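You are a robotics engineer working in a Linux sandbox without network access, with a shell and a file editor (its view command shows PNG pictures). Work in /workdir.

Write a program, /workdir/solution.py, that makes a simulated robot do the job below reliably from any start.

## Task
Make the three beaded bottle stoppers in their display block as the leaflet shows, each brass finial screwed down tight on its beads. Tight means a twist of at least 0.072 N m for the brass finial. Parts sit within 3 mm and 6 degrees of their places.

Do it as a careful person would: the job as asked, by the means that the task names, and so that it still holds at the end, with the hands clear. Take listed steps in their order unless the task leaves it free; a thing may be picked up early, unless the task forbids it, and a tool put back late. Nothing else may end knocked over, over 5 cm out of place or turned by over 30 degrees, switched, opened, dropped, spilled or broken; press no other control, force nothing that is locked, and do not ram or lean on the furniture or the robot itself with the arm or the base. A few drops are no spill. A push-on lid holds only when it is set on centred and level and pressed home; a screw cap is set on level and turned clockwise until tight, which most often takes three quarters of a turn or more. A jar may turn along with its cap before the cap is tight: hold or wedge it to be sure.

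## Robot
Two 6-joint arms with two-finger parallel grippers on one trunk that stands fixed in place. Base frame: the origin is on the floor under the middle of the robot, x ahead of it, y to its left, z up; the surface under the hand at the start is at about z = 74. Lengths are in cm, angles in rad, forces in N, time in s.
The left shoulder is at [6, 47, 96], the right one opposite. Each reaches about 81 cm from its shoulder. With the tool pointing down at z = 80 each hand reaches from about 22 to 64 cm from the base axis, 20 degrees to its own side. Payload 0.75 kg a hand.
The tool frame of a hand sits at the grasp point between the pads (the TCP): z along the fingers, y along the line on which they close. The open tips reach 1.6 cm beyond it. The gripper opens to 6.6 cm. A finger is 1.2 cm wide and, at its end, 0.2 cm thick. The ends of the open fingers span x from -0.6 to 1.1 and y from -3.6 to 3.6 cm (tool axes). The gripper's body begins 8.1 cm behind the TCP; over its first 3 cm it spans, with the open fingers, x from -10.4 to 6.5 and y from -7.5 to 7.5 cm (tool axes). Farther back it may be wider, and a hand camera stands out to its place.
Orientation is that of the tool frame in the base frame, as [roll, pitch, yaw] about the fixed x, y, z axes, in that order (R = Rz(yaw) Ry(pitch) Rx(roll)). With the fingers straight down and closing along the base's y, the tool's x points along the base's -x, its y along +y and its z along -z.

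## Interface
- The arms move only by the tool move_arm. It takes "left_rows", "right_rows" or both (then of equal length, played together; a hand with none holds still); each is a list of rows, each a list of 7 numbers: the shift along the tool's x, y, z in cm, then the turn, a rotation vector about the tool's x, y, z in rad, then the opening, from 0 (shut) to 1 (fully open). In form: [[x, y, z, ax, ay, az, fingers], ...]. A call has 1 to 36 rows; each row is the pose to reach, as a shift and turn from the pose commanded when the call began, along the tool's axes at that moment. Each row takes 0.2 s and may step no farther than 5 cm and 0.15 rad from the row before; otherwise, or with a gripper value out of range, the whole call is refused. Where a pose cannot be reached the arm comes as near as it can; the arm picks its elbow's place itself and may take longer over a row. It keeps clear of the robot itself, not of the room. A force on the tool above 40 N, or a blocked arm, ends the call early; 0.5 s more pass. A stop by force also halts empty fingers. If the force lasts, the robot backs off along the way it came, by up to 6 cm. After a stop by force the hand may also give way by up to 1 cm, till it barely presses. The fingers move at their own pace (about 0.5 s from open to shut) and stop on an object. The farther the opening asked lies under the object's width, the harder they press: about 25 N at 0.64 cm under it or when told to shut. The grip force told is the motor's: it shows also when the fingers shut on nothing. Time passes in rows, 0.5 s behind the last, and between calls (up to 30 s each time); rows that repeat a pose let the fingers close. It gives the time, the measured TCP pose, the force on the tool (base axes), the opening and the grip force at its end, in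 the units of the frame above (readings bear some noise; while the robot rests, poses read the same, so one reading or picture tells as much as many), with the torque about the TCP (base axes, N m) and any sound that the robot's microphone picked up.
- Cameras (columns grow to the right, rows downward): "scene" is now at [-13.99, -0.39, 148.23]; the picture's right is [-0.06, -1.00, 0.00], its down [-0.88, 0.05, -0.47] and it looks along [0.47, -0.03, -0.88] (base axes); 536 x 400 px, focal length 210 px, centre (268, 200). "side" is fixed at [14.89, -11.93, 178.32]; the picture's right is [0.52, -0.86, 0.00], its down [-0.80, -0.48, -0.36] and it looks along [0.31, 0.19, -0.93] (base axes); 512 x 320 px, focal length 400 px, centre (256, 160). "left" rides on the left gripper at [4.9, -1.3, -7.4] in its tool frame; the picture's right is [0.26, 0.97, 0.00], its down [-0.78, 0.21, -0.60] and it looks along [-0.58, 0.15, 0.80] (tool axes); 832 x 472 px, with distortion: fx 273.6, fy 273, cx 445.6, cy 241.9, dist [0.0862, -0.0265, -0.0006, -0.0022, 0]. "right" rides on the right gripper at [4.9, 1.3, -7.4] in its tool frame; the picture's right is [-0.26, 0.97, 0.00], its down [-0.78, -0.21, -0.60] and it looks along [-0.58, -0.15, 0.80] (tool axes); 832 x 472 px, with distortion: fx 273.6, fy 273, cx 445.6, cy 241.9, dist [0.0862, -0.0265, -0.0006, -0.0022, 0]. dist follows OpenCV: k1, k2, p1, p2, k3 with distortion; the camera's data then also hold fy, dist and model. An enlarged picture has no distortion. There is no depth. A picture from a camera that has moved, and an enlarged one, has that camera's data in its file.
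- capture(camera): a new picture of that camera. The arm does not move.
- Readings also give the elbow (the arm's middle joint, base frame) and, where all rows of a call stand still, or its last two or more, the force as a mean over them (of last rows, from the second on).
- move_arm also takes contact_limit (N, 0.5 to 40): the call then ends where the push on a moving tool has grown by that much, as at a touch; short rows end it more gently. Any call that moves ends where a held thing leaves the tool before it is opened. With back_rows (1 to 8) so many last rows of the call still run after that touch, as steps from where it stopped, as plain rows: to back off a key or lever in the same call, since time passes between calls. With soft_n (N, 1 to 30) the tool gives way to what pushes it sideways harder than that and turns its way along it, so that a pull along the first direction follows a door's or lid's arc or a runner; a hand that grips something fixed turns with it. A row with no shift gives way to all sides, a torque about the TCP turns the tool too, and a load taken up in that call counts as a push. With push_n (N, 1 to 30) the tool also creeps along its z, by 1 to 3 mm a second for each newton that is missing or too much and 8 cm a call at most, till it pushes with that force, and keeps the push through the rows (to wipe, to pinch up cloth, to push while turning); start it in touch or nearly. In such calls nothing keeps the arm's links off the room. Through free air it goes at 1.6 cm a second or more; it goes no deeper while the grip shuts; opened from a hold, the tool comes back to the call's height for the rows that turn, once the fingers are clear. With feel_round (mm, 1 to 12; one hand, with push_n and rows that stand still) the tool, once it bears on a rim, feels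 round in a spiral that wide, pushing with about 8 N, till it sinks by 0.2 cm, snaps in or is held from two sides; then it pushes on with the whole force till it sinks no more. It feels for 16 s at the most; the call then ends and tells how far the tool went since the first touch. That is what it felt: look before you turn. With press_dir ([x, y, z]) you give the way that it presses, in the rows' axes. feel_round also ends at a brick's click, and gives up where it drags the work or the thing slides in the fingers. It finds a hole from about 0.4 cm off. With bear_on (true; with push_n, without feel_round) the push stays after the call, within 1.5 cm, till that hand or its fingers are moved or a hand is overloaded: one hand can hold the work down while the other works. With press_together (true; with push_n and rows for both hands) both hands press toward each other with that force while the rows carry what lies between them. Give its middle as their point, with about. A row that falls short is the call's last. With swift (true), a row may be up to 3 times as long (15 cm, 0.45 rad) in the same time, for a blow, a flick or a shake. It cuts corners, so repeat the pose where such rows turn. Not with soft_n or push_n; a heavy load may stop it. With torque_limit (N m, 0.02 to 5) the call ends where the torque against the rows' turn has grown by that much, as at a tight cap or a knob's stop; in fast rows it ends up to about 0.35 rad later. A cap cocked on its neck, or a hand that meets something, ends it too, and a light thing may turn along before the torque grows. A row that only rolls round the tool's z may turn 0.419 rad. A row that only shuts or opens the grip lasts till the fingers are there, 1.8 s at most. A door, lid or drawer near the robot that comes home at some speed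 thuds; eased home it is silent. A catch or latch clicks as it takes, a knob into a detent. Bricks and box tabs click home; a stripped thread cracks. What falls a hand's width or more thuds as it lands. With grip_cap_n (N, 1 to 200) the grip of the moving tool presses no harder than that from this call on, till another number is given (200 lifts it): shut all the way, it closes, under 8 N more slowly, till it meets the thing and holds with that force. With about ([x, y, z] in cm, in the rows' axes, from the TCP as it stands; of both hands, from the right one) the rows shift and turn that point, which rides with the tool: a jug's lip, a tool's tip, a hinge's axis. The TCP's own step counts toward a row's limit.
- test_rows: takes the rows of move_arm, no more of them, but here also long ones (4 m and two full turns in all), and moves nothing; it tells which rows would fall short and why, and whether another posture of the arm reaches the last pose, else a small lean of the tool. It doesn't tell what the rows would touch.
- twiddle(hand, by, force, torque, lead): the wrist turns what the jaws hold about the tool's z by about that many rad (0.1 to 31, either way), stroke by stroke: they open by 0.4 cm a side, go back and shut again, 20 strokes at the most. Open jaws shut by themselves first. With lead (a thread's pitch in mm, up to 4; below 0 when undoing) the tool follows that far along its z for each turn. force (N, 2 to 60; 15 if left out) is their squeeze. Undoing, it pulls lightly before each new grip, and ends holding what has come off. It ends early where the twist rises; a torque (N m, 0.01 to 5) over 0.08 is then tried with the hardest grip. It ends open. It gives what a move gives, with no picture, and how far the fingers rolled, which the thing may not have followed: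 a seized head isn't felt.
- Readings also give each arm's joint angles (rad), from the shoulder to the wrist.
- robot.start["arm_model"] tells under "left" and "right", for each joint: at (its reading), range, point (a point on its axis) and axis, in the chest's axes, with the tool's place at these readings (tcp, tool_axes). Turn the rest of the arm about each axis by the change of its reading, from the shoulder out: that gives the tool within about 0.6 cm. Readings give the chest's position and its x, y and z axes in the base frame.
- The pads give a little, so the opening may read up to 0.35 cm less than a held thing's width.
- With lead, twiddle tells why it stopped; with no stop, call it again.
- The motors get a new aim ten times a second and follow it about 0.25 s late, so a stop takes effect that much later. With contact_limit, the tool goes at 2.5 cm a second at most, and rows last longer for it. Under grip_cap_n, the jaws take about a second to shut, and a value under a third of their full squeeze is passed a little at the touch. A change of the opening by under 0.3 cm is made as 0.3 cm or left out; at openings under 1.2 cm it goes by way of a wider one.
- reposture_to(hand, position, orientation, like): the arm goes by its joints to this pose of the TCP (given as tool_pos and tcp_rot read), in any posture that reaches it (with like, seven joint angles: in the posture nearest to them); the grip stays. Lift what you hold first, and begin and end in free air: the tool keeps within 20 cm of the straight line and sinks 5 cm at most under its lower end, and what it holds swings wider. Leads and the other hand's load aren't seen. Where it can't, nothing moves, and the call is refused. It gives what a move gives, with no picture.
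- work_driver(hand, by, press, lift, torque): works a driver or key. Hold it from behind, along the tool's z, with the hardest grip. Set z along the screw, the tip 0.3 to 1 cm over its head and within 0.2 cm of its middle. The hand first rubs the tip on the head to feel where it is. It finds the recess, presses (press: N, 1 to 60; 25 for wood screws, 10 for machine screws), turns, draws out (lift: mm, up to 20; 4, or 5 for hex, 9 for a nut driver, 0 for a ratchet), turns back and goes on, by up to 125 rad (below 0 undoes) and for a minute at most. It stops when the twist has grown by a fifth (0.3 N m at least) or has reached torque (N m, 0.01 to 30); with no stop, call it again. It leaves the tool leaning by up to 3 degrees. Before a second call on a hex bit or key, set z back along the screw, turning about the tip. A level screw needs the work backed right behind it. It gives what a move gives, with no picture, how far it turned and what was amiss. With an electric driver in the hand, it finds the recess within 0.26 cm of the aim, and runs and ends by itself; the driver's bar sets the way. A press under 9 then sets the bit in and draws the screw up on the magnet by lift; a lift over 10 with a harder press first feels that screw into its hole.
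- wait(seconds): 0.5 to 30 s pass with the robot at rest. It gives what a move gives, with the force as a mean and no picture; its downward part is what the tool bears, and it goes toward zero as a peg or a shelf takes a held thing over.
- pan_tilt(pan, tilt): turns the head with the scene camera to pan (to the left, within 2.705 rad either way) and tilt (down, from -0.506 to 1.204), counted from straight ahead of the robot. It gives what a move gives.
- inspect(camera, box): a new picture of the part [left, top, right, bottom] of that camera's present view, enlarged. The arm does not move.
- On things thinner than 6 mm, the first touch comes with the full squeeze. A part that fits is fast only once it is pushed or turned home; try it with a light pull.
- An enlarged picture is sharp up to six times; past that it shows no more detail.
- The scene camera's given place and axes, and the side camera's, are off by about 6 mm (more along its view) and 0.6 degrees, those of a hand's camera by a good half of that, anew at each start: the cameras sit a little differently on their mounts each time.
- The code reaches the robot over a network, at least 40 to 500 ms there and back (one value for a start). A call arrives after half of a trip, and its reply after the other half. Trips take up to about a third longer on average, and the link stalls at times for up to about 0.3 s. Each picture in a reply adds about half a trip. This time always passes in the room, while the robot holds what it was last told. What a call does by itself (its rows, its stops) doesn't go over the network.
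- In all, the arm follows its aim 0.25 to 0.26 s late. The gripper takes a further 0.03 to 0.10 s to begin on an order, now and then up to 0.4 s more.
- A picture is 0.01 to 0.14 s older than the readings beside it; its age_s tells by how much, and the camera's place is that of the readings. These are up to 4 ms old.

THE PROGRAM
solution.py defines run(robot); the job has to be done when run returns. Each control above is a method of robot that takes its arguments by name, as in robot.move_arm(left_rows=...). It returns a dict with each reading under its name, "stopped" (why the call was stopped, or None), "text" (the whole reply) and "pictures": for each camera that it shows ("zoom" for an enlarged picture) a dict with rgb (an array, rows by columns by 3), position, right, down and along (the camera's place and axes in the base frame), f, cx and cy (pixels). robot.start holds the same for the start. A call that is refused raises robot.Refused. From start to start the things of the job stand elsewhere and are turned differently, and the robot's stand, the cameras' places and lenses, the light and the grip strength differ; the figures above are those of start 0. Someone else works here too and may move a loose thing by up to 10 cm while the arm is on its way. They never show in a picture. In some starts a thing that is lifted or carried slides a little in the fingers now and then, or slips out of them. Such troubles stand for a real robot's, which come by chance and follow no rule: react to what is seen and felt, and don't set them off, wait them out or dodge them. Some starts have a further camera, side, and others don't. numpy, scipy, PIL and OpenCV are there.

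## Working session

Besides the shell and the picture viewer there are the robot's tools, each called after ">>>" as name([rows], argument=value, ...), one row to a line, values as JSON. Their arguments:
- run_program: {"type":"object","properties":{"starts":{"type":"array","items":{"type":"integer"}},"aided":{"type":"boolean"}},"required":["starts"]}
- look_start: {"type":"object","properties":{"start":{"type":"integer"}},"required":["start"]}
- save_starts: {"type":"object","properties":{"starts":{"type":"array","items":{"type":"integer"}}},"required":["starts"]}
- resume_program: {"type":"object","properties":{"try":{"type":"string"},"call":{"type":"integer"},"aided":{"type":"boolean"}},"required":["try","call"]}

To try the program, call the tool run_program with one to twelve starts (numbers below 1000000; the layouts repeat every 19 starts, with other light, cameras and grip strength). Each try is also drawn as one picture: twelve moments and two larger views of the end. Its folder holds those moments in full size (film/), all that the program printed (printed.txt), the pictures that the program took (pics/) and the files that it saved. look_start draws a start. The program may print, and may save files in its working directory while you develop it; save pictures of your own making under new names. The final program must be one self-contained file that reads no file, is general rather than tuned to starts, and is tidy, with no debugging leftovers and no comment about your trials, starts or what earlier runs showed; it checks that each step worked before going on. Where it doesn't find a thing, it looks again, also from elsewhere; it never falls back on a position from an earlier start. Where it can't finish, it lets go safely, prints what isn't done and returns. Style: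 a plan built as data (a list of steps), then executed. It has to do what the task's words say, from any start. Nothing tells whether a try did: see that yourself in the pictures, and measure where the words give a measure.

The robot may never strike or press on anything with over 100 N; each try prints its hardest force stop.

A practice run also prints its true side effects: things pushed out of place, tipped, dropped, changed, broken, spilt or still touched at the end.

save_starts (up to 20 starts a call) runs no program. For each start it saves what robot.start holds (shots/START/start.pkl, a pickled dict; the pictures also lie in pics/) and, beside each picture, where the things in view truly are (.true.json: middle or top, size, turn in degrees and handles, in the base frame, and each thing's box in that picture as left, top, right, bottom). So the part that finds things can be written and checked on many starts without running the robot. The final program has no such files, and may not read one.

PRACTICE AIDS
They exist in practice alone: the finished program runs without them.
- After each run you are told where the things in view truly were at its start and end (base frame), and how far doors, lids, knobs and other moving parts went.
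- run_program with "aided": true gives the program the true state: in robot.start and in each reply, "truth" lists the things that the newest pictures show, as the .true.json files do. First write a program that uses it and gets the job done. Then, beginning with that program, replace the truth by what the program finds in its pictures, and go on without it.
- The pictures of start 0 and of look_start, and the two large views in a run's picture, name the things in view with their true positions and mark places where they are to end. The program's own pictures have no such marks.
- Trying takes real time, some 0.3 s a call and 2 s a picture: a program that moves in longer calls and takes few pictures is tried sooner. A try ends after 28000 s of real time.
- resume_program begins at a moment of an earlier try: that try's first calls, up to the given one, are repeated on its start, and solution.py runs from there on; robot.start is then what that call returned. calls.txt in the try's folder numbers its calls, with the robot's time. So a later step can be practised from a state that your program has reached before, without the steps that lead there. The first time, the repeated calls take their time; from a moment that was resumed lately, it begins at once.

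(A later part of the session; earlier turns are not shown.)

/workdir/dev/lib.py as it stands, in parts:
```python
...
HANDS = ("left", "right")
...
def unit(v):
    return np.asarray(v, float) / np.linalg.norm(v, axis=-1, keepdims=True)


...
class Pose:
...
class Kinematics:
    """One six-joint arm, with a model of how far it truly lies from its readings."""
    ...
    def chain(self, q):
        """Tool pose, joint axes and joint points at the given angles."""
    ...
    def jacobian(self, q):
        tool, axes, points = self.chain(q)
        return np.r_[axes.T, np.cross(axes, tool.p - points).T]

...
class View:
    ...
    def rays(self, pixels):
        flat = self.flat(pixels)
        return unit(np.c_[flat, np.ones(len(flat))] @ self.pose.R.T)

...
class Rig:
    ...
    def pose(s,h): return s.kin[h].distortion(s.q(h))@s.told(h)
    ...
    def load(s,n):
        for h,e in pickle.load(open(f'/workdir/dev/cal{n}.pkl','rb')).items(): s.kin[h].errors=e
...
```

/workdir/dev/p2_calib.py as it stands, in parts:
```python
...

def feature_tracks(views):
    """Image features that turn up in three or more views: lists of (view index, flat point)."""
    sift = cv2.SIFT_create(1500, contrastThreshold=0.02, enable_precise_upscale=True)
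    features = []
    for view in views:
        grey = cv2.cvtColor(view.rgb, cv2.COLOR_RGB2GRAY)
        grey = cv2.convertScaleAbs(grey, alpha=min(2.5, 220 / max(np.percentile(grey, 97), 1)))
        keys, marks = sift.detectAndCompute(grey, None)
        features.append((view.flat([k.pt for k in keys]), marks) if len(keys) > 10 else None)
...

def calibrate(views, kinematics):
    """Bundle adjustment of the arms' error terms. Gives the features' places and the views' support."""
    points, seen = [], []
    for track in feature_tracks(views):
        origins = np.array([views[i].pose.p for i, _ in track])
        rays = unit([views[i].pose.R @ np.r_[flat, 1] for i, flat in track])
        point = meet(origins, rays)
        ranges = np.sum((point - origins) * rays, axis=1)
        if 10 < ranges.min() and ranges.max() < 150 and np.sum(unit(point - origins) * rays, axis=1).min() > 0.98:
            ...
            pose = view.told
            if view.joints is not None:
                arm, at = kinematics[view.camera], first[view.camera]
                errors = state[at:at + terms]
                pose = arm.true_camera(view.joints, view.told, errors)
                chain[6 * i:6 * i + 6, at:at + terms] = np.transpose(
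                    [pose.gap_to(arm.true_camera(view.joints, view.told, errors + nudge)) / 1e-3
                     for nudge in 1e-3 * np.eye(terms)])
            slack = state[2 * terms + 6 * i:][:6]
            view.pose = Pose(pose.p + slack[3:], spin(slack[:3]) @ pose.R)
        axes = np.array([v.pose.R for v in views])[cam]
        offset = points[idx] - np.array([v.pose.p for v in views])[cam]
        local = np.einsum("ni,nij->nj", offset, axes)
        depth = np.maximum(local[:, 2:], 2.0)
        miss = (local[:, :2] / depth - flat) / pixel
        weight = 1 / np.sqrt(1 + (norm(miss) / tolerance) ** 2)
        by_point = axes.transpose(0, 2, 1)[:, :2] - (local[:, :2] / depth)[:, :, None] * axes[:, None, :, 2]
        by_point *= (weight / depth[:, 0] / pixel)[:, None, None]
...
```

```bash
cd /workdir/dev; cat > t_lag.py <<'EOF'
import pickle,numpy as np,sys
np.set_printoptions(precision=1,suppress=True,linewidth=200)
for s in (0,5):
    D=pickle.load(open(f'/workdir/runs/021_start{s}/lag.pkl','rb'))
    for g in range(5):
        d=D[26*g:26*g+26]
        q=np.array([x['q'] for x in d]); c=np.array([x['c'] for x in d]); q0=np.array([x['q0'] for x in d]); c0=np.array([x['c0'] for x in d])
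        lag=(c-q)*1e3; mv=(q-q0)*1e3
        print(s,g,d[0]['h'],q[0].round(1))
        for sg in (1,-1):
            print('   ',sg,'  '.join('%6.1f±%3.1f(%2d)'%(lag[m,j].mean(),lag[m,j].std(),m.sum()) if (m:=sg*mv[:,j]>6).any() else '      -       ' for j in range(6)))
D=pickle.load(open(f'/workdir/runs/021_start0/lag.pkl','rb'))
for x in D[:26]: print(x['hold'],'dc',(x['c']-x['c0'])*1e3,'dq',(x['q']-x['q0'])*1e3,'lag',(x['c']-x['q'])*1e3,(x['q2']-x['q'])*1e3 if x['i']%5==0 else '')
EOF
python3 t_lag.py
```

```text
0 0 right [ 0.8  0.7  1.2 -0.   0.8  0.1]
    1    0.3±1.1( 7)    -5.8±2.8( 6)    -4.5±4.0(10)     5.4±4.3( 9)     3.3±4.6(10)     2.0±3.7( 9)
    -1   -1.4±1.7( 8)   -36.8±1.5( 6)   -20.3±5.0(10)    -1.6±3.1(12)    -2.5±5.3(12)    -4.0±5.9(14)
0 1 right [ 1.   0.5  1.8 -0.6  0.5  1.2]
    1    2.0±1.0(11)    -5.2±0.3( 4)    -0.4±2.1(12)     3.6±4.7( 9)     2.5±3.0( 7)     3.4±6.7(15)
    -1   -1.3±1.3( 7)   -30.7±0.9( 8)   -16.3±1.5( 5)    -5.7±6.0(12)    -3.5±2.6(10)    -4.5±4.2(11)
0 2 right [ 0.3  0.   2.5 -0.   0.7  0.3]
    1    2.5±1.6( 9)    -2.3±1.7( 5)     2.7±3.0( 6)     4.4±3.3( 9)     3.5±2.2(10)    -1.9±3.5( 8)
    -1   -3.0±1.5( 9)   -16.7±2.3( 9)   -13.2±1.8(11)    -0.9±2.6( 6)    -4.5±4.1( 9)    -4.1±4.2( 9)
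0 3 right [0.4 0.6 1.5 0.1 1.4 0.3]
    1    2.1±0.7(10)    -6.5±2.1( 7)     0.9±3.5( 7)     4.6±1.9(11)     5.7±2.9(13)     3.8±3.0(12)
    -1   -0.7±1.6( 9)   -33.4±2.8( 6)   -15.5±4.3(13)    -1.9±1.9(12)    -2.1±3.0( 8)    -3.0±1.6(10)
0 4 left [ 0.8  0.7  1.2 -0.   0.8  0.1]
    1    1.1±1.2( 7)    -7.2±2.4( 9)    -0.1±3.2( 9)     0.7±3.9( 9)     2.0±5.4( 9)     5.2±4.1(11)
    -1   -0.5±1.0( 6)   -39.8±2.4( 6)   -14.3±5.3(10)    -2.9±4.2(12)    -6.3±4.1(10)    -1.2±5.4(11)
5 0 right [ 0.8  0.7  1.2 -0.   0.8  0.1]
    1    0.5±1.2( 7)    -6.2±2.7( 7)     1.3±3.1(10)     3.9±3.5( 8)     1.1±4.7(11)     3.2±3.7(10)
    -1   -0.6±2.0( 8)   -38.7±1.7( 6)   -17.0±5.4(12)    -3.1±3.6(11)    -5.8±2.7(12)    -2.7±4.0(13)
5 1 right [ 1.   0.5  1.8 -0.6  0.5  1.2]
    1    1.5±1.7(11)    -4.3±1.2( 3)     1.0±3.8(14)     2.3±4.3( 8)     4.4±3.7( 8)     4.5±7.3(13)
    -1   -0.8±2.6( 6)   -31.6±3.1(10)   -15.4±3.9( 7)    -7.2±7.5(14)    -5.7±3.6(10)    -2.6±5.7( 8)
5 2 right [0.3 0.  2.5 0.  0.7 0.3]
    1    2.0±2.3( 9)    -0.4±2.8( 7)     0.4±2.1( 7)     3.1±3.4( 9)     3.7±4.6(12)     4.1±5.0( 9)
    -1   -0.8±2.8( 8)   -15.5±3.8( 8)   -13.9±3.2(13)    -4.0±2.9( 6)    -4.4±3.2( 8)    -0.8±6.5( 9)
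5 3 right [0.3 0.6 1.5 0.1 1.4 0.3]
    1    2.0±2.0(10)    -4.3±2.3( 8)    -1.5±3.5( 7)     4.6±2.1(11)     4.8±3.4(10)     3.8±3.7(11)
    -1   -0.4±1.8( 9)   -31.6±2.2( 6)   -15.9±4.4(13)    -1.8±2.0(11)    -1.2±3.1( 9)    -3.5±3.0( 9)
5 4 left [ 0.8  0.7  1.2 -0.   0.8  0.1]
    1    2.3±1.8( 6)    -5.1±2.9( 9)    -3.3±4.2( 9)     2.3±5.4( 8)     2.3±2.9(10)     4.2±4.5(10)
    -1   -1.7±1.4( 6)   -38.9±1.9( 6)   -18.3±5.6(10)    -2.5±4.1(12)    -3.7±4.3(11)    -3.5±5.4(10)
1 dc [  232.1  1082.7 -1048.    -42.7  -557.   -480.1] dq [  228.3  1075.5 -1029.4   -46.7  -561.7  -481.5] lag [  2.1  -7.  -19.3   2.6   1.5  -5.6] [-0.3  0.8 -2.2  2.2  1.2 -4.4]
0 dc [-31.4 -12.1 -10.6  36.9  15.7 -33.5] dq [-30.1  -0.5  -4.8  32.   10.8 -32.4] lag [  1.1 -19.5 -22.9   5.4   5.3  -2.2] 
0 dc [  4.6 -18.6  23.7 -19.9  -4.4  -1.1] dq [  1.9  -1.    7.3 -10.3   1.1  -4.5] lag [  3.7 -37.1  -6.5  -4.2  -0.3   1.2] 
0 dc [ 0.9 -9.4 24.2 -4.5 -7.2  1.2] dq [  0.7 -11.1  24.5   0.8 -11.4  -7.7] lag [  4.  -35.4  -6.8  -9.5   3.9  10.1] 
2 dc [ 10.2   0.2 -12.2 -13.2  17.5  17.4] dq [ 14.2  -1.5  -3.6 -24.6  23.3  32.5] lag [  0.  -33.7 -15.4   2.   -1.9  -5.1] 
2 dc [ -3.5   2.5   0.9  14.3 -10.  -14.8] dq [ -1.1   0.7  -2.2   9.6  -7.  -13.6] lag [ -2.4 -31.8 -12.3   6.6  -4.9  -6.2] [-0.1 -1.1 -0.8  0.6 -0.1 -1.5]
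0 dc [ 62.2 -15.1  74.4 -77.9 -54.5 173.5] dq [ 61.7  -6.3  60.8 -69.2 -53.5 164.7] lag [ -1.7 -39.4   2.1  -2.6  -5.8   4. ] 
1 dc [ -8.6  49.2 -96.2  35.9  43.4 -83.8] dq [ -7.8  16.6 -77.   33.3  37.3 -81.5] lag [ -2.5  -6.8 -17.    0.    0.3   1.6] 
0 dc [ -38.9   58.4  -35.9   71.8  -68.8 -126. ] dq [ -41.7   58.9  -38.2   63.6  -55.4 -115.3] lag [  0.4  -7.3 -14.7   8.2 -13.   -9.1] 
0 dc [   5.4   67.6 -191.4  -41.7  181.    46.8] dq [   3.2   64.2 -181.1  -31.4  160.    36.4] lag [  2.5  -3.9 -25.   -2.1   8.    1.4] 
2 dc [-10.1 -32.6  95.3   0.5 -67.1  45. ] dq [ -5.8   1.5  70.   -2.4 -52.4  43.8] lag [ -1.8 -38.    0.3   0.8  -6.8   2.6] [-0.1 -1.2  1.3  0.1 -0.  -0.2]
1 dc [  0.3  -7.1  12.6   7.6 -14.8 -40.8] dq [ -0.2  -6.6  17.9   4.4 -22.5 -31.2] lag [ -1.1 -37.2  -6.2   4.    1.   -6.8] 
2 dc [ 16.6   6.7 -68.4 -27.6  46.  119. ] dq [ 15.   -0.2 -58.2 -18.6  46.5 108.6] lag [  0.6 -30.4 -16.5  -5.1   0.4   3.6] 
2 dc [  15.8  -42.3  149.7   36.8  -75.1 -107.9] dq [ 16.2 -37.4 143.4  25.1 -80.7 -97.4] lag [  0.3 -35.3 -10.2   6.6   5.9  -6.9] 
2 dc [  7.7 -12.1  25.8 -44.8 -31.8  50.5] dq [  8.  -11.6  21.1 -39.6 -23.5  42. ] lag [ -0.  -35.8  -5.5   1.3  -2.4   1.6] 
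0 dc [-10.4  -3.7  -3.9  16.7   7.  -22.4] dq [-6.4 -1.8  2.4  6.1  1.9 -8.2] lag [ -4.  -37.6 -11.9  11.9   2.7 -12.5] [-0.1 -0.4 -1.3  0.2  1.7 -0.3]
2 dc [-7.7 -5.4  0.7  4.3  0.9 -0.8] dq [-11.3  -4.6   0.4  16.8  -0.2 -15.7] lag [ -0.3 -38.  -10.3  -0.8   2.1   2.8] 
1 dc [ -1.4  15.8 -19.8  -5.6   8.8  -8.6] dq [ 0.1 -1.3 -4.  -9.3  1.9 -0.7] lag [ -1.8 -20.9 -26.2   3.    8.9  -5.2] 
0 dc [ -1.   24.4 -60.1   6.   51.3 -19.8] dq [ -0.2   5.5 -59.    5.5  52.2 -17.5] lag [ -2.5  -2.  -27.2   3.4   8.1  -7.5] 
2 dc [  0.6 -14.2  28.5  -3.5 -26.6  19.4] dq [  0.4   1.7  11.2  -1.3 -20.7  14.1] lag [ -2.3 -17.9  -9.9   1.2   2.2  -2.3] 
1 dc [  0.5  11.  -58.9 -50.   27.   10.4] dq [  0.    0.8 -51.9 -41.5  31.6   2.7] lag [ -1.8  -7.7 -16.8  -7.3  -2.5   5.5] [-0.2 -0.4  0.3 -0.1 -2.  -0.1]
2 dc [-14.3   9.6 -23.3  62.3  34.7 -29.9] dq [-12.8  11.7 -25.2  44.9  35.9 -13.5] lag [ -3.1  -9.5 -15.3  10.2  -1.7 -11. ] 
2 dc [  -9.3 -152.   222.4  -26.8 -119.3   63.1] dq [ -10.4 -123.6  208.7  -13.6 -117.5   48.8] lag [ -1.9 -37.9  -1.6  -3.   -3.6   3.4] 
2 dc [-10.8  25.7 -57.5  39.5  75.3 -88.7] dq [-11.5  -1.5 -37.1  35.7  63.6 -84.5] lag [ -1.3 -10.7 -22.    0.8   8.1  -0.8] 
2 dc [  25.   118.5 -150.8   -9.    66.4  -11.5] dq [  22.7  108.5 -143.6   -6.9   65.3  -11.1] lag [  1.1  -0.6 -29.2  -1.2   9.2  -1.2] 
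2 dc [  1.9 -13.1  36.9  -9.6 -53.   46.3] dq [  0.8   1.4   8.7  -7.7 -35.5  36.2] lag [  2.2 -15.1  -1.   -3.1  -8.3   8.9] [-0.6 -0.6  2.5  2.9 -2.1 -2.4]
```

```bash
cd /workdir/dev; cat > t_lag.py <<'EOF'
import pickle,numpy as np,sys
from lib import *
np.set_printoptions(precision=1,suppress=True,linewidth=200)
st=pickle.load(open('/workdir/shots/3/start.pkl','rb'))
K={h:Kinematics(st['arm_model'][h],Pose(np.array([0,0,96.]),np.eye(3))) for h in HANDS}
D=sum([pickle.load(open(f'/workdir/runs/021_start{s}/lag.pkl','rb')) for s in (0,5)],[])
q=np.array([x['q'] for x in D]); c=np.array([x['c'] for x in D]); q0=np.array([x['q0'] for x in D]); c0=np.array([x['c0'] for x in D]); hold=np.array([x['hold'] for x in D])
qr=np.array([x['qr'] for x in D]); print('ik vs read',((q-qr)*1e3).mean(0),((q-qr)*1e3).std(0))
lev=[]
for x in D:
    t,a,p=K[x['h']].chain(x['q']); h=lambda v:(v-p[1])[:2]@unit((p[4]-p[1])[:2])
    lev.append([h(p[2]),h(p[4])-h(p[2]),h(t.p)-h(p[4])])
lev=np.array(lev)/30
lag=(c-q)*1e3; mv=(q-q0)*1e3; dc=(c-c0)*1e3
for j in range(6):
  for sg in (1,-1):
    m=sg*mv[:,j]>8
    A=np.c_[np.ones(len(D)),lev]
    w=np.linalg.lstsq(A[m],lag[m,j],rcond=None)[0]; r=lag[:,j]-A@w
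    print(j,sg,m.sum(),w,'res',[round(r[m&(hold==k)].std(),1) for k in range(3)],'mean by hold',[round(r[m&(hold==k)].mean(),1) for k in range(3)],'by size',[round(r[m&(abs(mv[:,j])>a)&(abs(mv[:,j])<b)].mean(),1) for a,b in ((8,25),(25,70),(70,9999))])
EOF
python3 t_lag.py
```

```text
ik vs read [-0.  -0.2  0.5 -0.4 -0.9  1.2] [0.7 1.  1.4 1.4 1.2 1.7]
0 1 79 [ 3.7  1.3 -3.3 -1.4] res [np.float64(2.0), np.float64(1.5), np.float64(1.3)] mean by hold [np.float64(-0.4), np.float64(0.2), np.float64(0.0)] by size [np.float64(0.0), np.float64(-0.5), np.float64(1.1)]
0 -1 64 [-2.2  1.3  0.6  0. ] res [np.float64(1.9), np.float64(2.2), np.float64(1.6)] mean by hold [np.float64(0.5), np.float64(0.5), np.float64(-0.5)] by size [np.float64(-0.6), np.float64(0.9), np.float64(1.3)]
1 1 57 [ 0.3 -6.2 -1.2 -0.6] res [np.float64(2.8), np.float64(1.8), np.float64(2.5)] mean by hold [np.float64(1.0), np.float64(-0.6), np.float64(-0.4)] by size [np.float64(-0.9), np.float64(0.1), np.float64(0.7)]
1 -1 58 [ -2.  -22.3 -17.8  -7.2] res [np.float64(3.3), np.float64(2.4), np.float64(2.3)] mean by hold [np.float64(-0.1), np.float64(0.4), np.float64(-0.3)] by size [np.float64(0.3), np.float64(-0.3), np.float64(-0.2)]
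2 1 87 [ 5.4 -1.3 -5.7 -0.6] res [np.float64(3.8), np.float64(2.9), np.float64(3.9)] mean by hold [np.float64(0.8), np.float64(-0.5), np.float64(-0.2)] by size [np.float64(-0.2), np.float64(0.2), np.float64(-0.1)]
2 -1 101 [-11.3  -3.6  -2.4  -2.2] res [np.float64(4.8), np.float64(4.1), np.float64(4.3)] mean by hold [np.float64(-1.4), np.float64(1.2), np.float64(0.3)] by size [np.float64(1.6), np.float64(0.0), np.float64(-1.6)]
3 1 89 [ 3.8  0.4 -0.3 -3.1] res [np.float64(3.8), np.float64(4.2), np.float64(3.3)] mean by hold [np.float64(0.7), np.float64(-1.3), np.float64(0.3)] by size [np.float64(-0.2), np.float64(0.6), np.float64(-1.6)]
3 -1 104 [-14.1  -9.3  20.9  -5. ] res [np.float64(3.9), np.float64(5.8), np.float64(3.7)] mean by hold [np.float64(-0.7), np.float64(-0.6), np.float64(0.7)] by size [np.float64(0.7), np.float64(-0.5), np.float64(-0.5)]
4 1 94 [ 7.5  3.4 -6.6 -4.8] res [np.float64(3.7), np.float64(4.1), np.float64(3.6)] mean by hold [np.float64(1.5), np.float64(-1.0), np.float64(-0.6)] by size [np.float64(-2.1), np.float64(0.5), np.float64(1.2)]
4 -1 88 [-6.6  2.1  2.5 -6.4] res [np.float64(4.0), np.float64(3.8), np.float64(3.8)] mean by hold [np.float64(-0.6), np.float64(0.4), np.float64(0.1)] by size [np.float64(1.9), np.float64(-1.1), np.float64(-0.1)]
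5 1 104 [ 2.7  9.2 -6.6  0.6] res [np.float64(3.9), np.float64(5.0), np.float64(5.0)] mean by hold [np.float64(1.0), np.float64(0.9), np.float64(-0.7)] by size [np.float64(-1.5), np.float64(0.6), np.float64(0.8)]
5 -1 100 [-2.8 -2.6  1.4  0. ] res [np.float64(5.0), np.float64(4.6), np.float64(4.2)] mean by hold [np.float64(-0.3), np.float64(1.1), np.float64(-0.7)] by size [np.float64(0.5), np.float64(-0.5), np.float64(0.3)]
```

```bash
cd /workdir/dev; cat >> t_lag.py <<'EOF'
print()
R=np.full(lag.shape,np.nan)
for j in range(6):
  for sg in (1,-1):
    m=sg*mv[:,j]>5
    A=np.c_[np.ones(len(D)),lev] if j in (1,2) else np.ones((len(D),1))
    w=np.linalg.lstsq(A[m],lag[m,j],rcond=None)[0]; R[m,j]=(lag[:,j]-A@w)[m]
np.set_printoptions(precision=2)
print(np.ma.corrcoef(np.ma.masked_invalid(R).T))
for s in (0,1):
  for j in range(6):
    m=~np.isnan(R[:,j])&(np.arange(len(D))//130==s)&(np.arange(len(D))%130<104)
    F=np.arange(5,400,.5); P=[abs(np.mean(R[m,j]*np.exp(1j*f*q[m,j])))*2 for f in F]
    print(s,j,m.sum(),F[np.argmax(P)],round(max(P),1),round(R[m,j].std(),1))
E=np.array([K[x['h']].jacobian(x['q'])@np.nan_to_num(r)*1e-3 for x,r in zip(D,R)]); print(E.std(0)*10)
for j in range(6):
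    m=~np.isnan(R[1:,j])&~np.isnan(R[:-1,j]); print('auto',j,np.corrcoef(R[1:,j][m],R[:-1,j][m])[0,1])
EOF
python3 t_lag.py | tail -26
```

```text
[[1.0 0.05097418878457715 -0.0512682842408183 -0.3566413170939931 0.13592223610236168 0.44068907895850074]
 [0.05097418878457715 1.0 -0.8392379968686468 0.12894205224802047 0.41051472277468914 -0.11499553672133864]
 [-0.0512682842408183 -0.8392379968686468 0.9999999999999998 -0.16163997661270244 -0.7267870260645514 0.09983527768595533]
 [-0.3566413170939931 0.12894205224802047 -0.16163997661270244 1.0000000000000002 0.08834770328989497 -0.7674161551677455]
 [0.13592223610236168 0.41051472277468914 -0.7267870260645514 0.08834770328989497 1.0000000000000002 -0.027434530048081475]
 [0.44068907895850074 -0.11499553672133864 0.09983527768595533 -0.7674161551677455 -0.027434530048081475 1.0]]
0 0 74 21.5 1.0 1.7
0 1 53 193.5 1.3 2.3
0 2 75 10.5 2.0 3.7
0 3 83 5.0 2.8 4.0
0 4 82 56.0 2.0 3.8
0 5 92 168.0 2.7 4.9
1 0 73 236.5 1.3 2.5
1 1 57 204.0 1.6 2.8
1 2 86 32.5 2.2 4.1
1 3 84 13.0 2.6 4.7
1 4 81 5.0 2.1 4.1
1 5 85 380.5 2.9 5.2
[0.03 0.03 0.03 0.76 0.71 0.78]
auto 0 0.10959229049717786
auto 1 0.11609115834253862
auto 2 0.26451608825421163
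auto 3 0.21440797894988584
auto 4 0.012390140872242876
auto 5 0.08785690542202038
```

```bash
mkdir -p /workdir/src && cd /workdir/src && cat > a_base.py <<'EOF'
"""Assemble three beaded bottle stoppers in their display block.

Lengths are in cm, angles in rad and forces in N, all in the robot's base frame.
"""
import itertools
from dataclasses import dataclass, field

import cv2
import numpy as np
from scipy.ndimage import gaussian_filter1d, maximum_filter1d
from scipy.optimize import linear_sum_assignment
from scipy.spatial import ConvexHull
from scipy.spatial.transform import Rotation

HANDS = ("left", "right")
EX, EY, UP = np.eye(3)
DEG = np.pi / 180
FULL_OPEN = 6.6
TABLE_HEIGHT = 74.0


class Trouble(Exception):
    """A step did not go as planned."""


# ------------------------------------------------------------------ geometry

def norm(v):
    return np.linalg.norm(v, axis=-1)


def unit(v):
    return np.asarray(v, float) / np.maximum(norm(v), 1e-12)[..., None]


def spin(vector):
    """Rotation matrix of a rotation vector."""
    return cv2.Rodrigues(np.asarray(vector, float))[0]


def spin_of(matrix):
    """Rotation vector of a rotation matrix."""
    return Rotation.from_matrix(matrix).as_rotvec()


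def about(axis, angles):
    """Rotation matrices about the base axis with that index."""
    i, j = (axis + 1) % 3, (axis + 2) % 3
    matrix = np.zeros(np.shape(angles) + (3, 3))
    matrix[..., axis, axis] = 1
    matrix[..., i, i] = matrix[..., j, j] = np.cos(angles)
    matrix[..., j, i] = np.sin(angles)
    matrix[..., i, j] = -np.sin(angles)
    return matrix


def angle_between(a, b):
    return np.arccos(np.clip(unit(a) @ unit(b), -1, 1))


def swing(a, b):
    """Shortest rotation that takes direction a to direction b."""
    return spin(unit(np.cross(a, b)) * angle_between(a, b))


def wrap(angle, period=2 * np.pi):
    return (angle + period / 2) % period - period / 2


def level(heading):
    return np.array([np.cos(heading), np.sin(heading), 0.0])


def heading_of(v):
    return np.arctan2(v[1], v[0])


def aim(heading, lean):
    """Tool axes with level jaws, the fingers leaning from straight down toward a heading."""
    return about(2, heading) @ about(1, np.pi - lean)


@dataclass
class Pose:
    p: np.ndarray
    R: np.ndarray = field(default_factory=lambda: np.eye(3))

    def __matmul__(self, other):
        return Pose(self.p + self.R @ other.p, self.R @ other.R)

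    @property
    def axis(self):
        return self.R[..., 2]

    def inverse(self):
        return Pose(-self.R.T @ self.p, self.R.T)

    def place(self, points):
        return np.asarray(points, float) @ self.R.T + self.p

    def local(self, points):
        return (np.asarray(points, float) - self.p) @ self.R

    def shifted(self, by):
        return Pose(self.p + by, self.R)

    def raised(self, height):
        return self.shifted(UP * height)

    def nudged(self, gap):
        """Turned on the spot and shifted, by a turn and a shift in base axes."""
        return Pose(self.p + gap[3:], spin(gap[:3]) @ self.R)

    def gap_to(self, other):
        return np.r_[spin_of(other.R @ self.R.T), other.p - self.p]

    def toward(self, other, share):
        return self.nudged(share * self.gap_to(other))


# ---------------------------------------------------------------- kinematics

class Kinematics:
    """One arm: shoulder, elbow and a roll-bend-roll wrist, and how far it lies from its readings."""

    JOINTS = [0, 1, 3, 4, 5, 6]
    # Spread of the error terms: joint zeros, sag of four joints, camera turn and shift.
    ERROR_SPREAD = np.r_[[1.5 * DEG] * 3, [3 * DEG] * 3, [0.5 * DEG] * 4, [0.4 * DEG] * 3, [0.3] * 3]

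    def __init__(self, model, chest):
        points = np.array(model["point"])[self.JOINTS] + chest
        mirror = np.sign(model["axis"][0][2])
        self.signs = np.array([mirror, 1, 1, mirror, 1, mirror])
        self.limits = np.sort(np.array(model["range"])[self.JOINTS] * self.signs[:, None])
        yaw, pitch = self.joints_of(model["at"])[:2]
        self.shoulder = points[1]
        self.upper = (points[2] - points[1]) @ about(2, yaw) @ about(1, pitch) * [1, 0, 1]
        self.fore, self.hand = norm(points[4] - points[2]), norm(np.array(model["tcp"]) + chest - points[4])
        self.reach = norm(self.upper) + self.fore
        self.errors = np.zeros(len(self.ERROR_SPREAD))

    def joints_of(self, reading):
        return np.array(reading)[self.JOINTS] * self.signs

    def links(self, q):
        """Elbow, wrist and tool pose at one set of joint angles or at many."""
        q = np.asarray(q)
        heading = about(2, q[..., 0])
        forearm = heading @ about(1, q[..., 1] + q[..., 2])
        axes = forearm @ about(2, q[..., 3]) @ about(1, q[..., 4]) @ about(2, q[..., 5])
        elbow = self.shoulder + heading @ about(1, q[..., 1]) @ self.upper
        wrist = elbow + self.fore * forearm[..., 2]
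        return elbow, wrist, Pose(wrist + self.hand * axes[..., 2], axes)

    def tool(self, q):
        return self.links(q)[2]

    def spare(self, pose):
        """How much farther the wrist could stretch than this pose needs."""
        return self.reach - norm(pose.p - self.hand * pose.axis - self.shoulder)

    def solutions(self, pose, margin=0.12):
        """The elbow-up joint angles that reach a pose, with the wrist bent either way."""
        wrist = pose.p - self.hand * pose.axis - self.shoulder
        span, upper = norm(wrist), norm(self.upper)
        if not 10 < span < self.reach:
            return []
        slope = np.arctan2(norm(wrist[:2]), wrist[2])
        rise = np.arccos((upper ** 2 + span ** 2 - self.fore ** 2) / (2 * upper * span))
        drop = np.arccos((self.fore ** 2 + span ** 2 - upper ** 2) / (2 * self.fore * span))
        yaw, pitch = heading_of(wrist), slope - rise - np.arctan2(self.upper[0], self.upper[2])
        rest = (about(2, yaw) @ about(1, slope + drop)).T @ pose.R
        roll, twist = np.arctan2(rest[1, 2], rest[0, 2]), np.arctan2(rest[2, 1], -rest[2, 0])
        bend = np.arccos(np.clip(rest[2, 2], -1, 1))
        wrists = [(roll, bend, twist), (wrap(roll + np.pi), -bend, wrap(twist + np.pi))]
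        found = [np.array([yaw, pitch, slope + drop - pitch, *angles]) for angles in wrists]
        return [q for q in found if np.all(q > self.limits[:, 0] + margin) and np.all(q < self.limits[:, 1] - margin)]

    def solve(self, pose, near, margin=0.12):
        """The solution nearest to the given angles, or None out of reach."""
        return min(self.solutions(pose, margin), key=lambda q: norm(q - near), default=None)

    def loads(self, q):
        """Gravity's torque on shoulder, elbow, forearm roll and wrist bend, in units of a usual load."""
        elbow, wrist, tool = self.links(q)
        upper, fore, hand = elbow - self.shoulder, wrist - elbow, 8 * tool.axis
        across = about(2, q[0])[:, 1]
        bend_axis = spin(unit(fore) * q[3]) @ across
        levers = np.array([2.5 * upper + 1.5 * fore + hand, 1.5 * fore + hand, hand, hand])
        axes = np.array([across, across, unit(fore), bend_axis])
        return (axes[:, 1] * levers[:, 0] - axes[:, 0] * levers[:, 1]) / [70, 40, 8, 8]

    def bend(self, q, errors=None):
        """How far the true joint angles lie from these readings."""
        errors = self.errors if errors is None else errors
        return errors[:6] + np.r_[0, errors[6:10] * self.loads(q), 0]

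    def reading_for(self, q):
        return q - self.bend(q - self.errors[:6])

    def true_camera(self, q, told, errors=None):
        errors = self.errors if errors is None else errors
        mount = self.tool(q).inverse() @ told @ Pose(errors[13:16], spin(errors[10:13]))
        return self.tool(q + self.bend(q, errors)) @ mount

    def lead(self, q, motion):
        """How far an aim must lie from the joints, against their sag and friction, to move them that way."""
        shoulder, elbow = self.loads(q)[:2]
        sag = np.array([0, -0.5 - 14 * shoulder, -1 - 7 * elbow, 0, 0, 0])
        friction = np.array([1.5, 1 + 9.5 * abs(shoulder), 6.5 + 1.5 * abs(elbow), 3, 3, 3])
        return 1e-3 * (sag + friction * np.clip(motion / [0.001, 0.0015, 0.002, 0.003, 0.003, 0.003], -1, 1))


# ------------------------------------------------------------------- cameras

class View:
    """A picture with the camera that took it."""

    def __init__(self, picture, camera):
        self.camera, self.joints, self.screens = camera, None, []
        self.rgb = np.ascontiguousarray(picture["rgb"], np.uint8)
        axes = np.array([picture["right"], picture["down"], picture["along"]], float).T
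        self.told = self.pose = Pose(np.array(picture["position"], float), spin(spin_of(axes)))
        self.focal = np.array([picture["f"], picture.get("fy", picture["f"])], float)
        self.centre = np.array([picture["cx"], picture["cy"]], float) - 0.5
        self.lens = np.array(picture.get("dist", np.zeros(5)), float)
        self.size = np.array(self.rgb.shape[1::-1])

    def project(self, points):
        local = self.pose.local(points)
        flat = local[..., :2] / np.maximum(local[..., 2:], 1e-3)
        if self.lens.any():
            k1, k2, p1, p2, _ = self.lens
            x, y = flat[..., 0], flat[..., 1]
            r2 = np.minimum(x * x + y * y, 3.2)
            gain = 1 + k1 * r2 + k2 * r2 * r2
            flat = np.stack([x * gain + 2 * p1 * x * y + p2 * (r2 + 2 * x * x),
                             y * gain + 2 * p2 * x * y + p1 * (r2 + 2 * y * y)], -1)
        return flat * self.focal + self.centre

    def flat(self, pixels):
        """Pixels as points on the plane one unit ahead of the camera."""
        flat = (np.asarray(pixels, float).reshape(-1, 2) - self.centre) / self.focal
        if self.lens.any():
            flat = cv2.undistortPointsIter(flat[:, None], np.eye(3), self.lens, None, None, (3, 30, 1e-9))[:, 0]
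        return flat

    def shows(self, points, margin=0):
        pixels = self.project(points)
        ahead = self.pose.local(points)[..., 2] > 1
        return ahead & np.all((pixels >= margin) & (pixels < self.size - 1 - margin), axis=-1)

    def scale_at(self, point):
        """Pixels per cm at that point."""
        return self.focal[0] / self.pose.local(point)[..., 2]


def meet(origins, rays):
    """The point nearest to all the rays."""
    across = np.eye(3) - rays[:, :, None] * rays[:, None, :]
    return np.linalg.solve(across.sum(0) + 1e-9 * np.eye(3), np.einsum("nij,nj->i", across, origins))
EOF
python3 - <<'EOF'
s=open('/workdir/dev/p2_calib.py').read()
a=s.index('def feature_tracks'); b=s.index('def calibrate')
new='''def features_of(view):
    """Flat points and unit descriptors of a picture's features."""
    grey = cv2.cvtColor(view.rgb, cv2.COLOR_RGB2GRAY)
    grey = cv2.convertScaleAbs(grey, alpha=min(2.5, 220 / max(np.percentile(grey, 97), 1)))
    sift = cv2.SIFT_create(1200, contrastThreshold=0.02, enable_precise_upscale=True)
    keys, marks = sift.detectAndCompute(grey, None)
    if len(keys) < 10:
        return None
    return view.flat([key.pt for key in keys]), unit(np.sqrt(marks)).astype(np.float32)


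def feature_tracks(views):
    """Image features that turn up in three or more views: lists of (view index, flat point)."""
    features, parent = [features_of(view) for view in views], {}

    def root(node):
        while parent.setdefault(node, node) != node:
            node = parent[node]
        return node

    for i, j in itertools.combinations([k for k, found in enumerate(features) if found], 2):
        (flat_i, marks_i), (flat_j, marks_j) = features[i], features[j]
        likeness = marks_i @ marks_j.T
        rows, best = np.arange(len(flat_i)), likeness.argmax(1)
        first = likeness[rows, best]
        likeness[rows, best] = 0
        clear = 1 - first < 0.52 * (1 - likeness.max(1))
        if views[i].camera == views[j].camera:
            clear &= norm(flat_i - flat_j[best]) > 0.015
        pairs = np.c_[rows, best][clear]
        if len(pairs) < 14:
            continue
        _, fits = cv2.findEssentialMat(flat_i[pairs[:, 0]], flat_j[pairs[:, 1]], np.eye(3),
                                       cv2.RANSAC, 0.99, 0.003, 100)
        if fits is not None and fits.sum() >= 12:
            for a, b in pairs[fits.ravel() > 0]:
                parent[root((i, a))] = root((j, b))
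    groups = {}
    for node in list(parent):
        groups.setdefault(root(node), []).append(node)
    return [[(i, features[i][0][k]) for i, k in group] for group in groups.values()
            if len(group) >= 3 and len({i for i, _ in group}) == len(group)]


'''
s=s[:a]+new+s[b:]
s=s.replace("view.pose = Pose(pose.p + slack[3:], spin(slack[:3]) @ pose.R)","view.pose = pose.nudged(slack)")
s=s.replace("            slack = state[2 * terms + 6 * i:][:6]\n            view.pose = pose.nudged(slack)","            view.pose = pose.nudged(state[2 * terms + 6 * i:][:6])")
open('/workdir/src/b_calib.py','w').write('\n'+s)
EOF
cat > t_kin.py <<'EOF'
exec(open('a_base.py').read()+open('b_calib.py').read())
import pickle,time
np.set_printoptions(precision=3,suppress=True,linewidth=200)
for s in (3,10,4):
    st=pickle.load(open(f'/workdir/shots/{s}/start.pkl','rb'))
    K={h:Kinematics(st['arm_model'][h],np.array(st['chest position'])) for h in HANDS}
    L=pickle.load(open(f'/workdir/runs/005_start{s}/log.pkl','rb')); V=[]; E=[]
    for l in L[1:]:
        h=l['cam']; v=View(l['pic'],h); r=l['read']
        T=Pose(np.array(r[h+'_tool_pos']),Rotation.from_euler('xyz',r[h+'_tcp_rot']).as_matrix())
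        qr=K[h].joints_of(r[h+'_joint angles']); v.joints=K[h].solve(T,qr,-.1); V.append(v)
        E.append(np.r_[v.joints-qr,K[h].tool(v.joints).gap_to(T)])
    print(abs(np.array(E)).max(0),K['left'].upper)
    t=time.time(); tr=feature_tracks(V); print('tracks',len(tr),time.time()-t)
    t=time.time(); pts,sup=calibrate(V,K); print(time.time()-t,len(pts),sup)
    old=pickle.load(open(f'/workdir/dev/cal{s}.pkl','rb'))
    for h in HANDS: print(np.degrees(K[h].errors[:13]),K[h].errors[13:]); print(np.degrees(old[h][:13]*np.r_[K[h].signs,np.ones(7)]),old[h][13:])
EOF
python3 t_kin.py
```

```text
[0.003 0.002 0.002 0.004 0.003 0.005 0.    0.    0.    0.    0.    0.   ] [ 5.953 -0.    29.996]
tracks 481 7.993283033370972
12.25238561630249 377 [ 26. 102.  94.  36.  82.   0. 131.   1.  55. 109.  14.  44.  89. 109.  86.  30.  95.  85. 101.  92. 107.  55.   7. 106.]
[-0.266  0.83  -0.631  1.825  1.354 -1.671 -0.066  0.12   0.147  0.046 -0.202 -0.185 -0.245] [ 0.368  0.237 -0.304]
[-0.239  0.631 -0.196  1.843  1.365 -1.656 -0.003 -0.19   0.052  0.025 -0.189 -0.147 -0.212] [ 0.326  0.233 -0.365]
[ 0.667  0.609 -0.202 -1.102 -0.297  1.038 -0.033 -0.219 -0.056  0.018 -0.01   0.02   0.042] [-0.004 -0.127 -0.292]
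[ 0.689  0.577 -0.177 -1.104 -0.279  1.036 -0.032 -0.264 -0.086  0.024  0.007  0.053  0.071] [ 0.003 -0.096 -0.332]
[0.001 0.003 0.004 0.006 0.003 0.009 0.    0.    0.    0.    0.    0.   ] [ 5.961  0.    29.996]
tracks 549 9.289429903030396
8.301197290420532 458 [108.  88. 174.  23. 117.  74. 112.  42.  74. 131.   8.  76. 123. 123. 165.  48. 167.  40. 112.  36.  96. 154.  12. 121.]
[ 0.098 -0.333  0.243 -2.051 -1.268  5.107  0.019  0.012 -0.178 -0.024 -0.13  -0.166 -0.008] [0.058 0.079 0.81 ]
[ 0.011 -0.32   0.202 -2.049 -1.247  5.034  0.008  0.062 -0.131 -0.055 -0.16  -0.142  0.002] [0.064 0.08  0.819]
[-0.846 -0.335 -0.025  0.613  1.983  0.542  0.031  0.044 -0.146 -0.096 -0.189 -0.212 -0.11 ] [-0.26  -0.045 -0.314]
[-0.816 -0.453  0.095  0.649  1.961  0.55   0.034  0.07  -0.217 -0.099 -0.183 -0.211 -0.093] [-0.255 -0.036 -0.304]
[0.001 0.002 0.003 0.006 0.003 0.006 0.    0.    0.    0.    0.    0.   ] [ 5.957  0.    30.004]
tracks 460 7.348238468170166
7.7678632736206055 382 [ 37. 134.  89.  40. 133.   0. 131.   3.  85. 129.   0.  22. 112.  93. 113.  26. 105.  86.  77.  88.  86.  71.  14.  91.]
[ 0.662 -0.571  0.252 -0.42   0.208 -1.211  0.072  0.125 -0.095 -0.112  0.068  0.006 -0.119] [ 0.475 -0.298  0.162]
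[ 0.639 -0.586  0.389 -0.478  0.217 -1.278  0.053 -0.003 -0.201 -0.107  0.142  0.003 -0.107] [ 0.461 -0.315  0.165]
[ 0.135 -0.662  0.207  1.171 -1.553  4.979  0.038  0.063 -0.119 -0.124 -0.155 -0.029  0.059] [0.108 0.335 0.36 ]
[ 0.096 -0.7    0.381  1.218 -1.582  4.982  0.068 -0.042 -0.24  -0.097 -0.15  -0.032  0.068] [0.12  0.346 0.323]
```

```bash
cd /workdir; python3 - <<'EOF'
import pickle
L=pickle.load(open('runs/006_start3/log.pkl','rb'))
for i,l in enumerate(L): print(i,l['tag'],l['cam'],l['pic']['f'],l['read']['left_opening'],l['read']['right_opening'])
EOF
cat dev/e3.py
```

```text
0 stem top right 576.6 6.6 6.6
1 stem side right 686.7 6.6 6.6
2 stem obl right 787.9 6.6 6.6
3 finial right 1664.0 6.6 6.6
4 hole right 1009.6 6.6 6.6
5 round left 1689.8 6.6 6.6
6 barrel left 1661.6 6.6 6.6
7 cube left 1661.3 6.6 6.6
8 grip front right 273.6 6.6 6.6
9 grip side right 273.6 6.6 6.6
10 grip side 2 right 273.6 2.03 6.6
11 own 2 left 273.6 2.03 6.6
12 grip front 2 right 273.6 2.03 6.6
def run(robot):
    b=Rig(robot); b.load(3)
    b.base=pickle.load(open('/workdir/shots/3/start.pkl','rb'))['pictures']
    try:
        b.go({'left':PP(30,25,95,-30,0),'right':PP(45,-24,92,0,0)})
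        b.go({'right':PP(53,-24,83,0,0)},hold=3); b.zoom('right',np.array([52,-24,76.5]),12,'stem top')
        b.go({'right':PP(50,-22,82,80,15)},hold=3); b.zoom('right',np.array([52,-24,76.5]),8,'stem side')
        b.go({'right':PP(49,-22,81,30,25)},hold=3); b.zoom('right',np.array([52,-24,76.5]),8,'stem obl')
        b.go({'right':PP(43,-33,81,20,25)},hold=3); b.zoom('right',np.array([41.9,-33.2,76.1]),3,'finial')
        b.go({'right':PP(50,-6,85,45,10)},hold=3); b.zoom('right',np.array([52,-5.5,79.4]),7,'hole')
        b.go({'right':PP(30,-25,95,30,0)})
        b.go({'left':PP(41,9,82,-45,25)},hold=3); b.zoom('left',np.array([40.8,12.2,76.1]),3,'round'); b.zoom('left',np.array([38.9,3.1,76.1]),3,'barrel')
        b.go({'left':PP(30,4,82,-45,25)},hold=3); b.zoom('left',np.array([29.6,3.2,76.1]),3,'cube')
        b.go({'left':PP(36,10,90,-90,0),'right':PP(36,-22,98,90,55)},hold=3); b.snap('right',tag='grip front')
        b.go({'left':PP(36,10,90,0,0)},hold=3); b.snap('right',tag='grip side')
        b.jaws('left',2.0); b.snap('right',tag='grip side 2'); b.snap('left',tag='own 2')
        b.go({'left':PP(36,10,90,-90,0)},hold=3); b.snap('right',tag='grip front 2')
    finally:
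        b.save()
```

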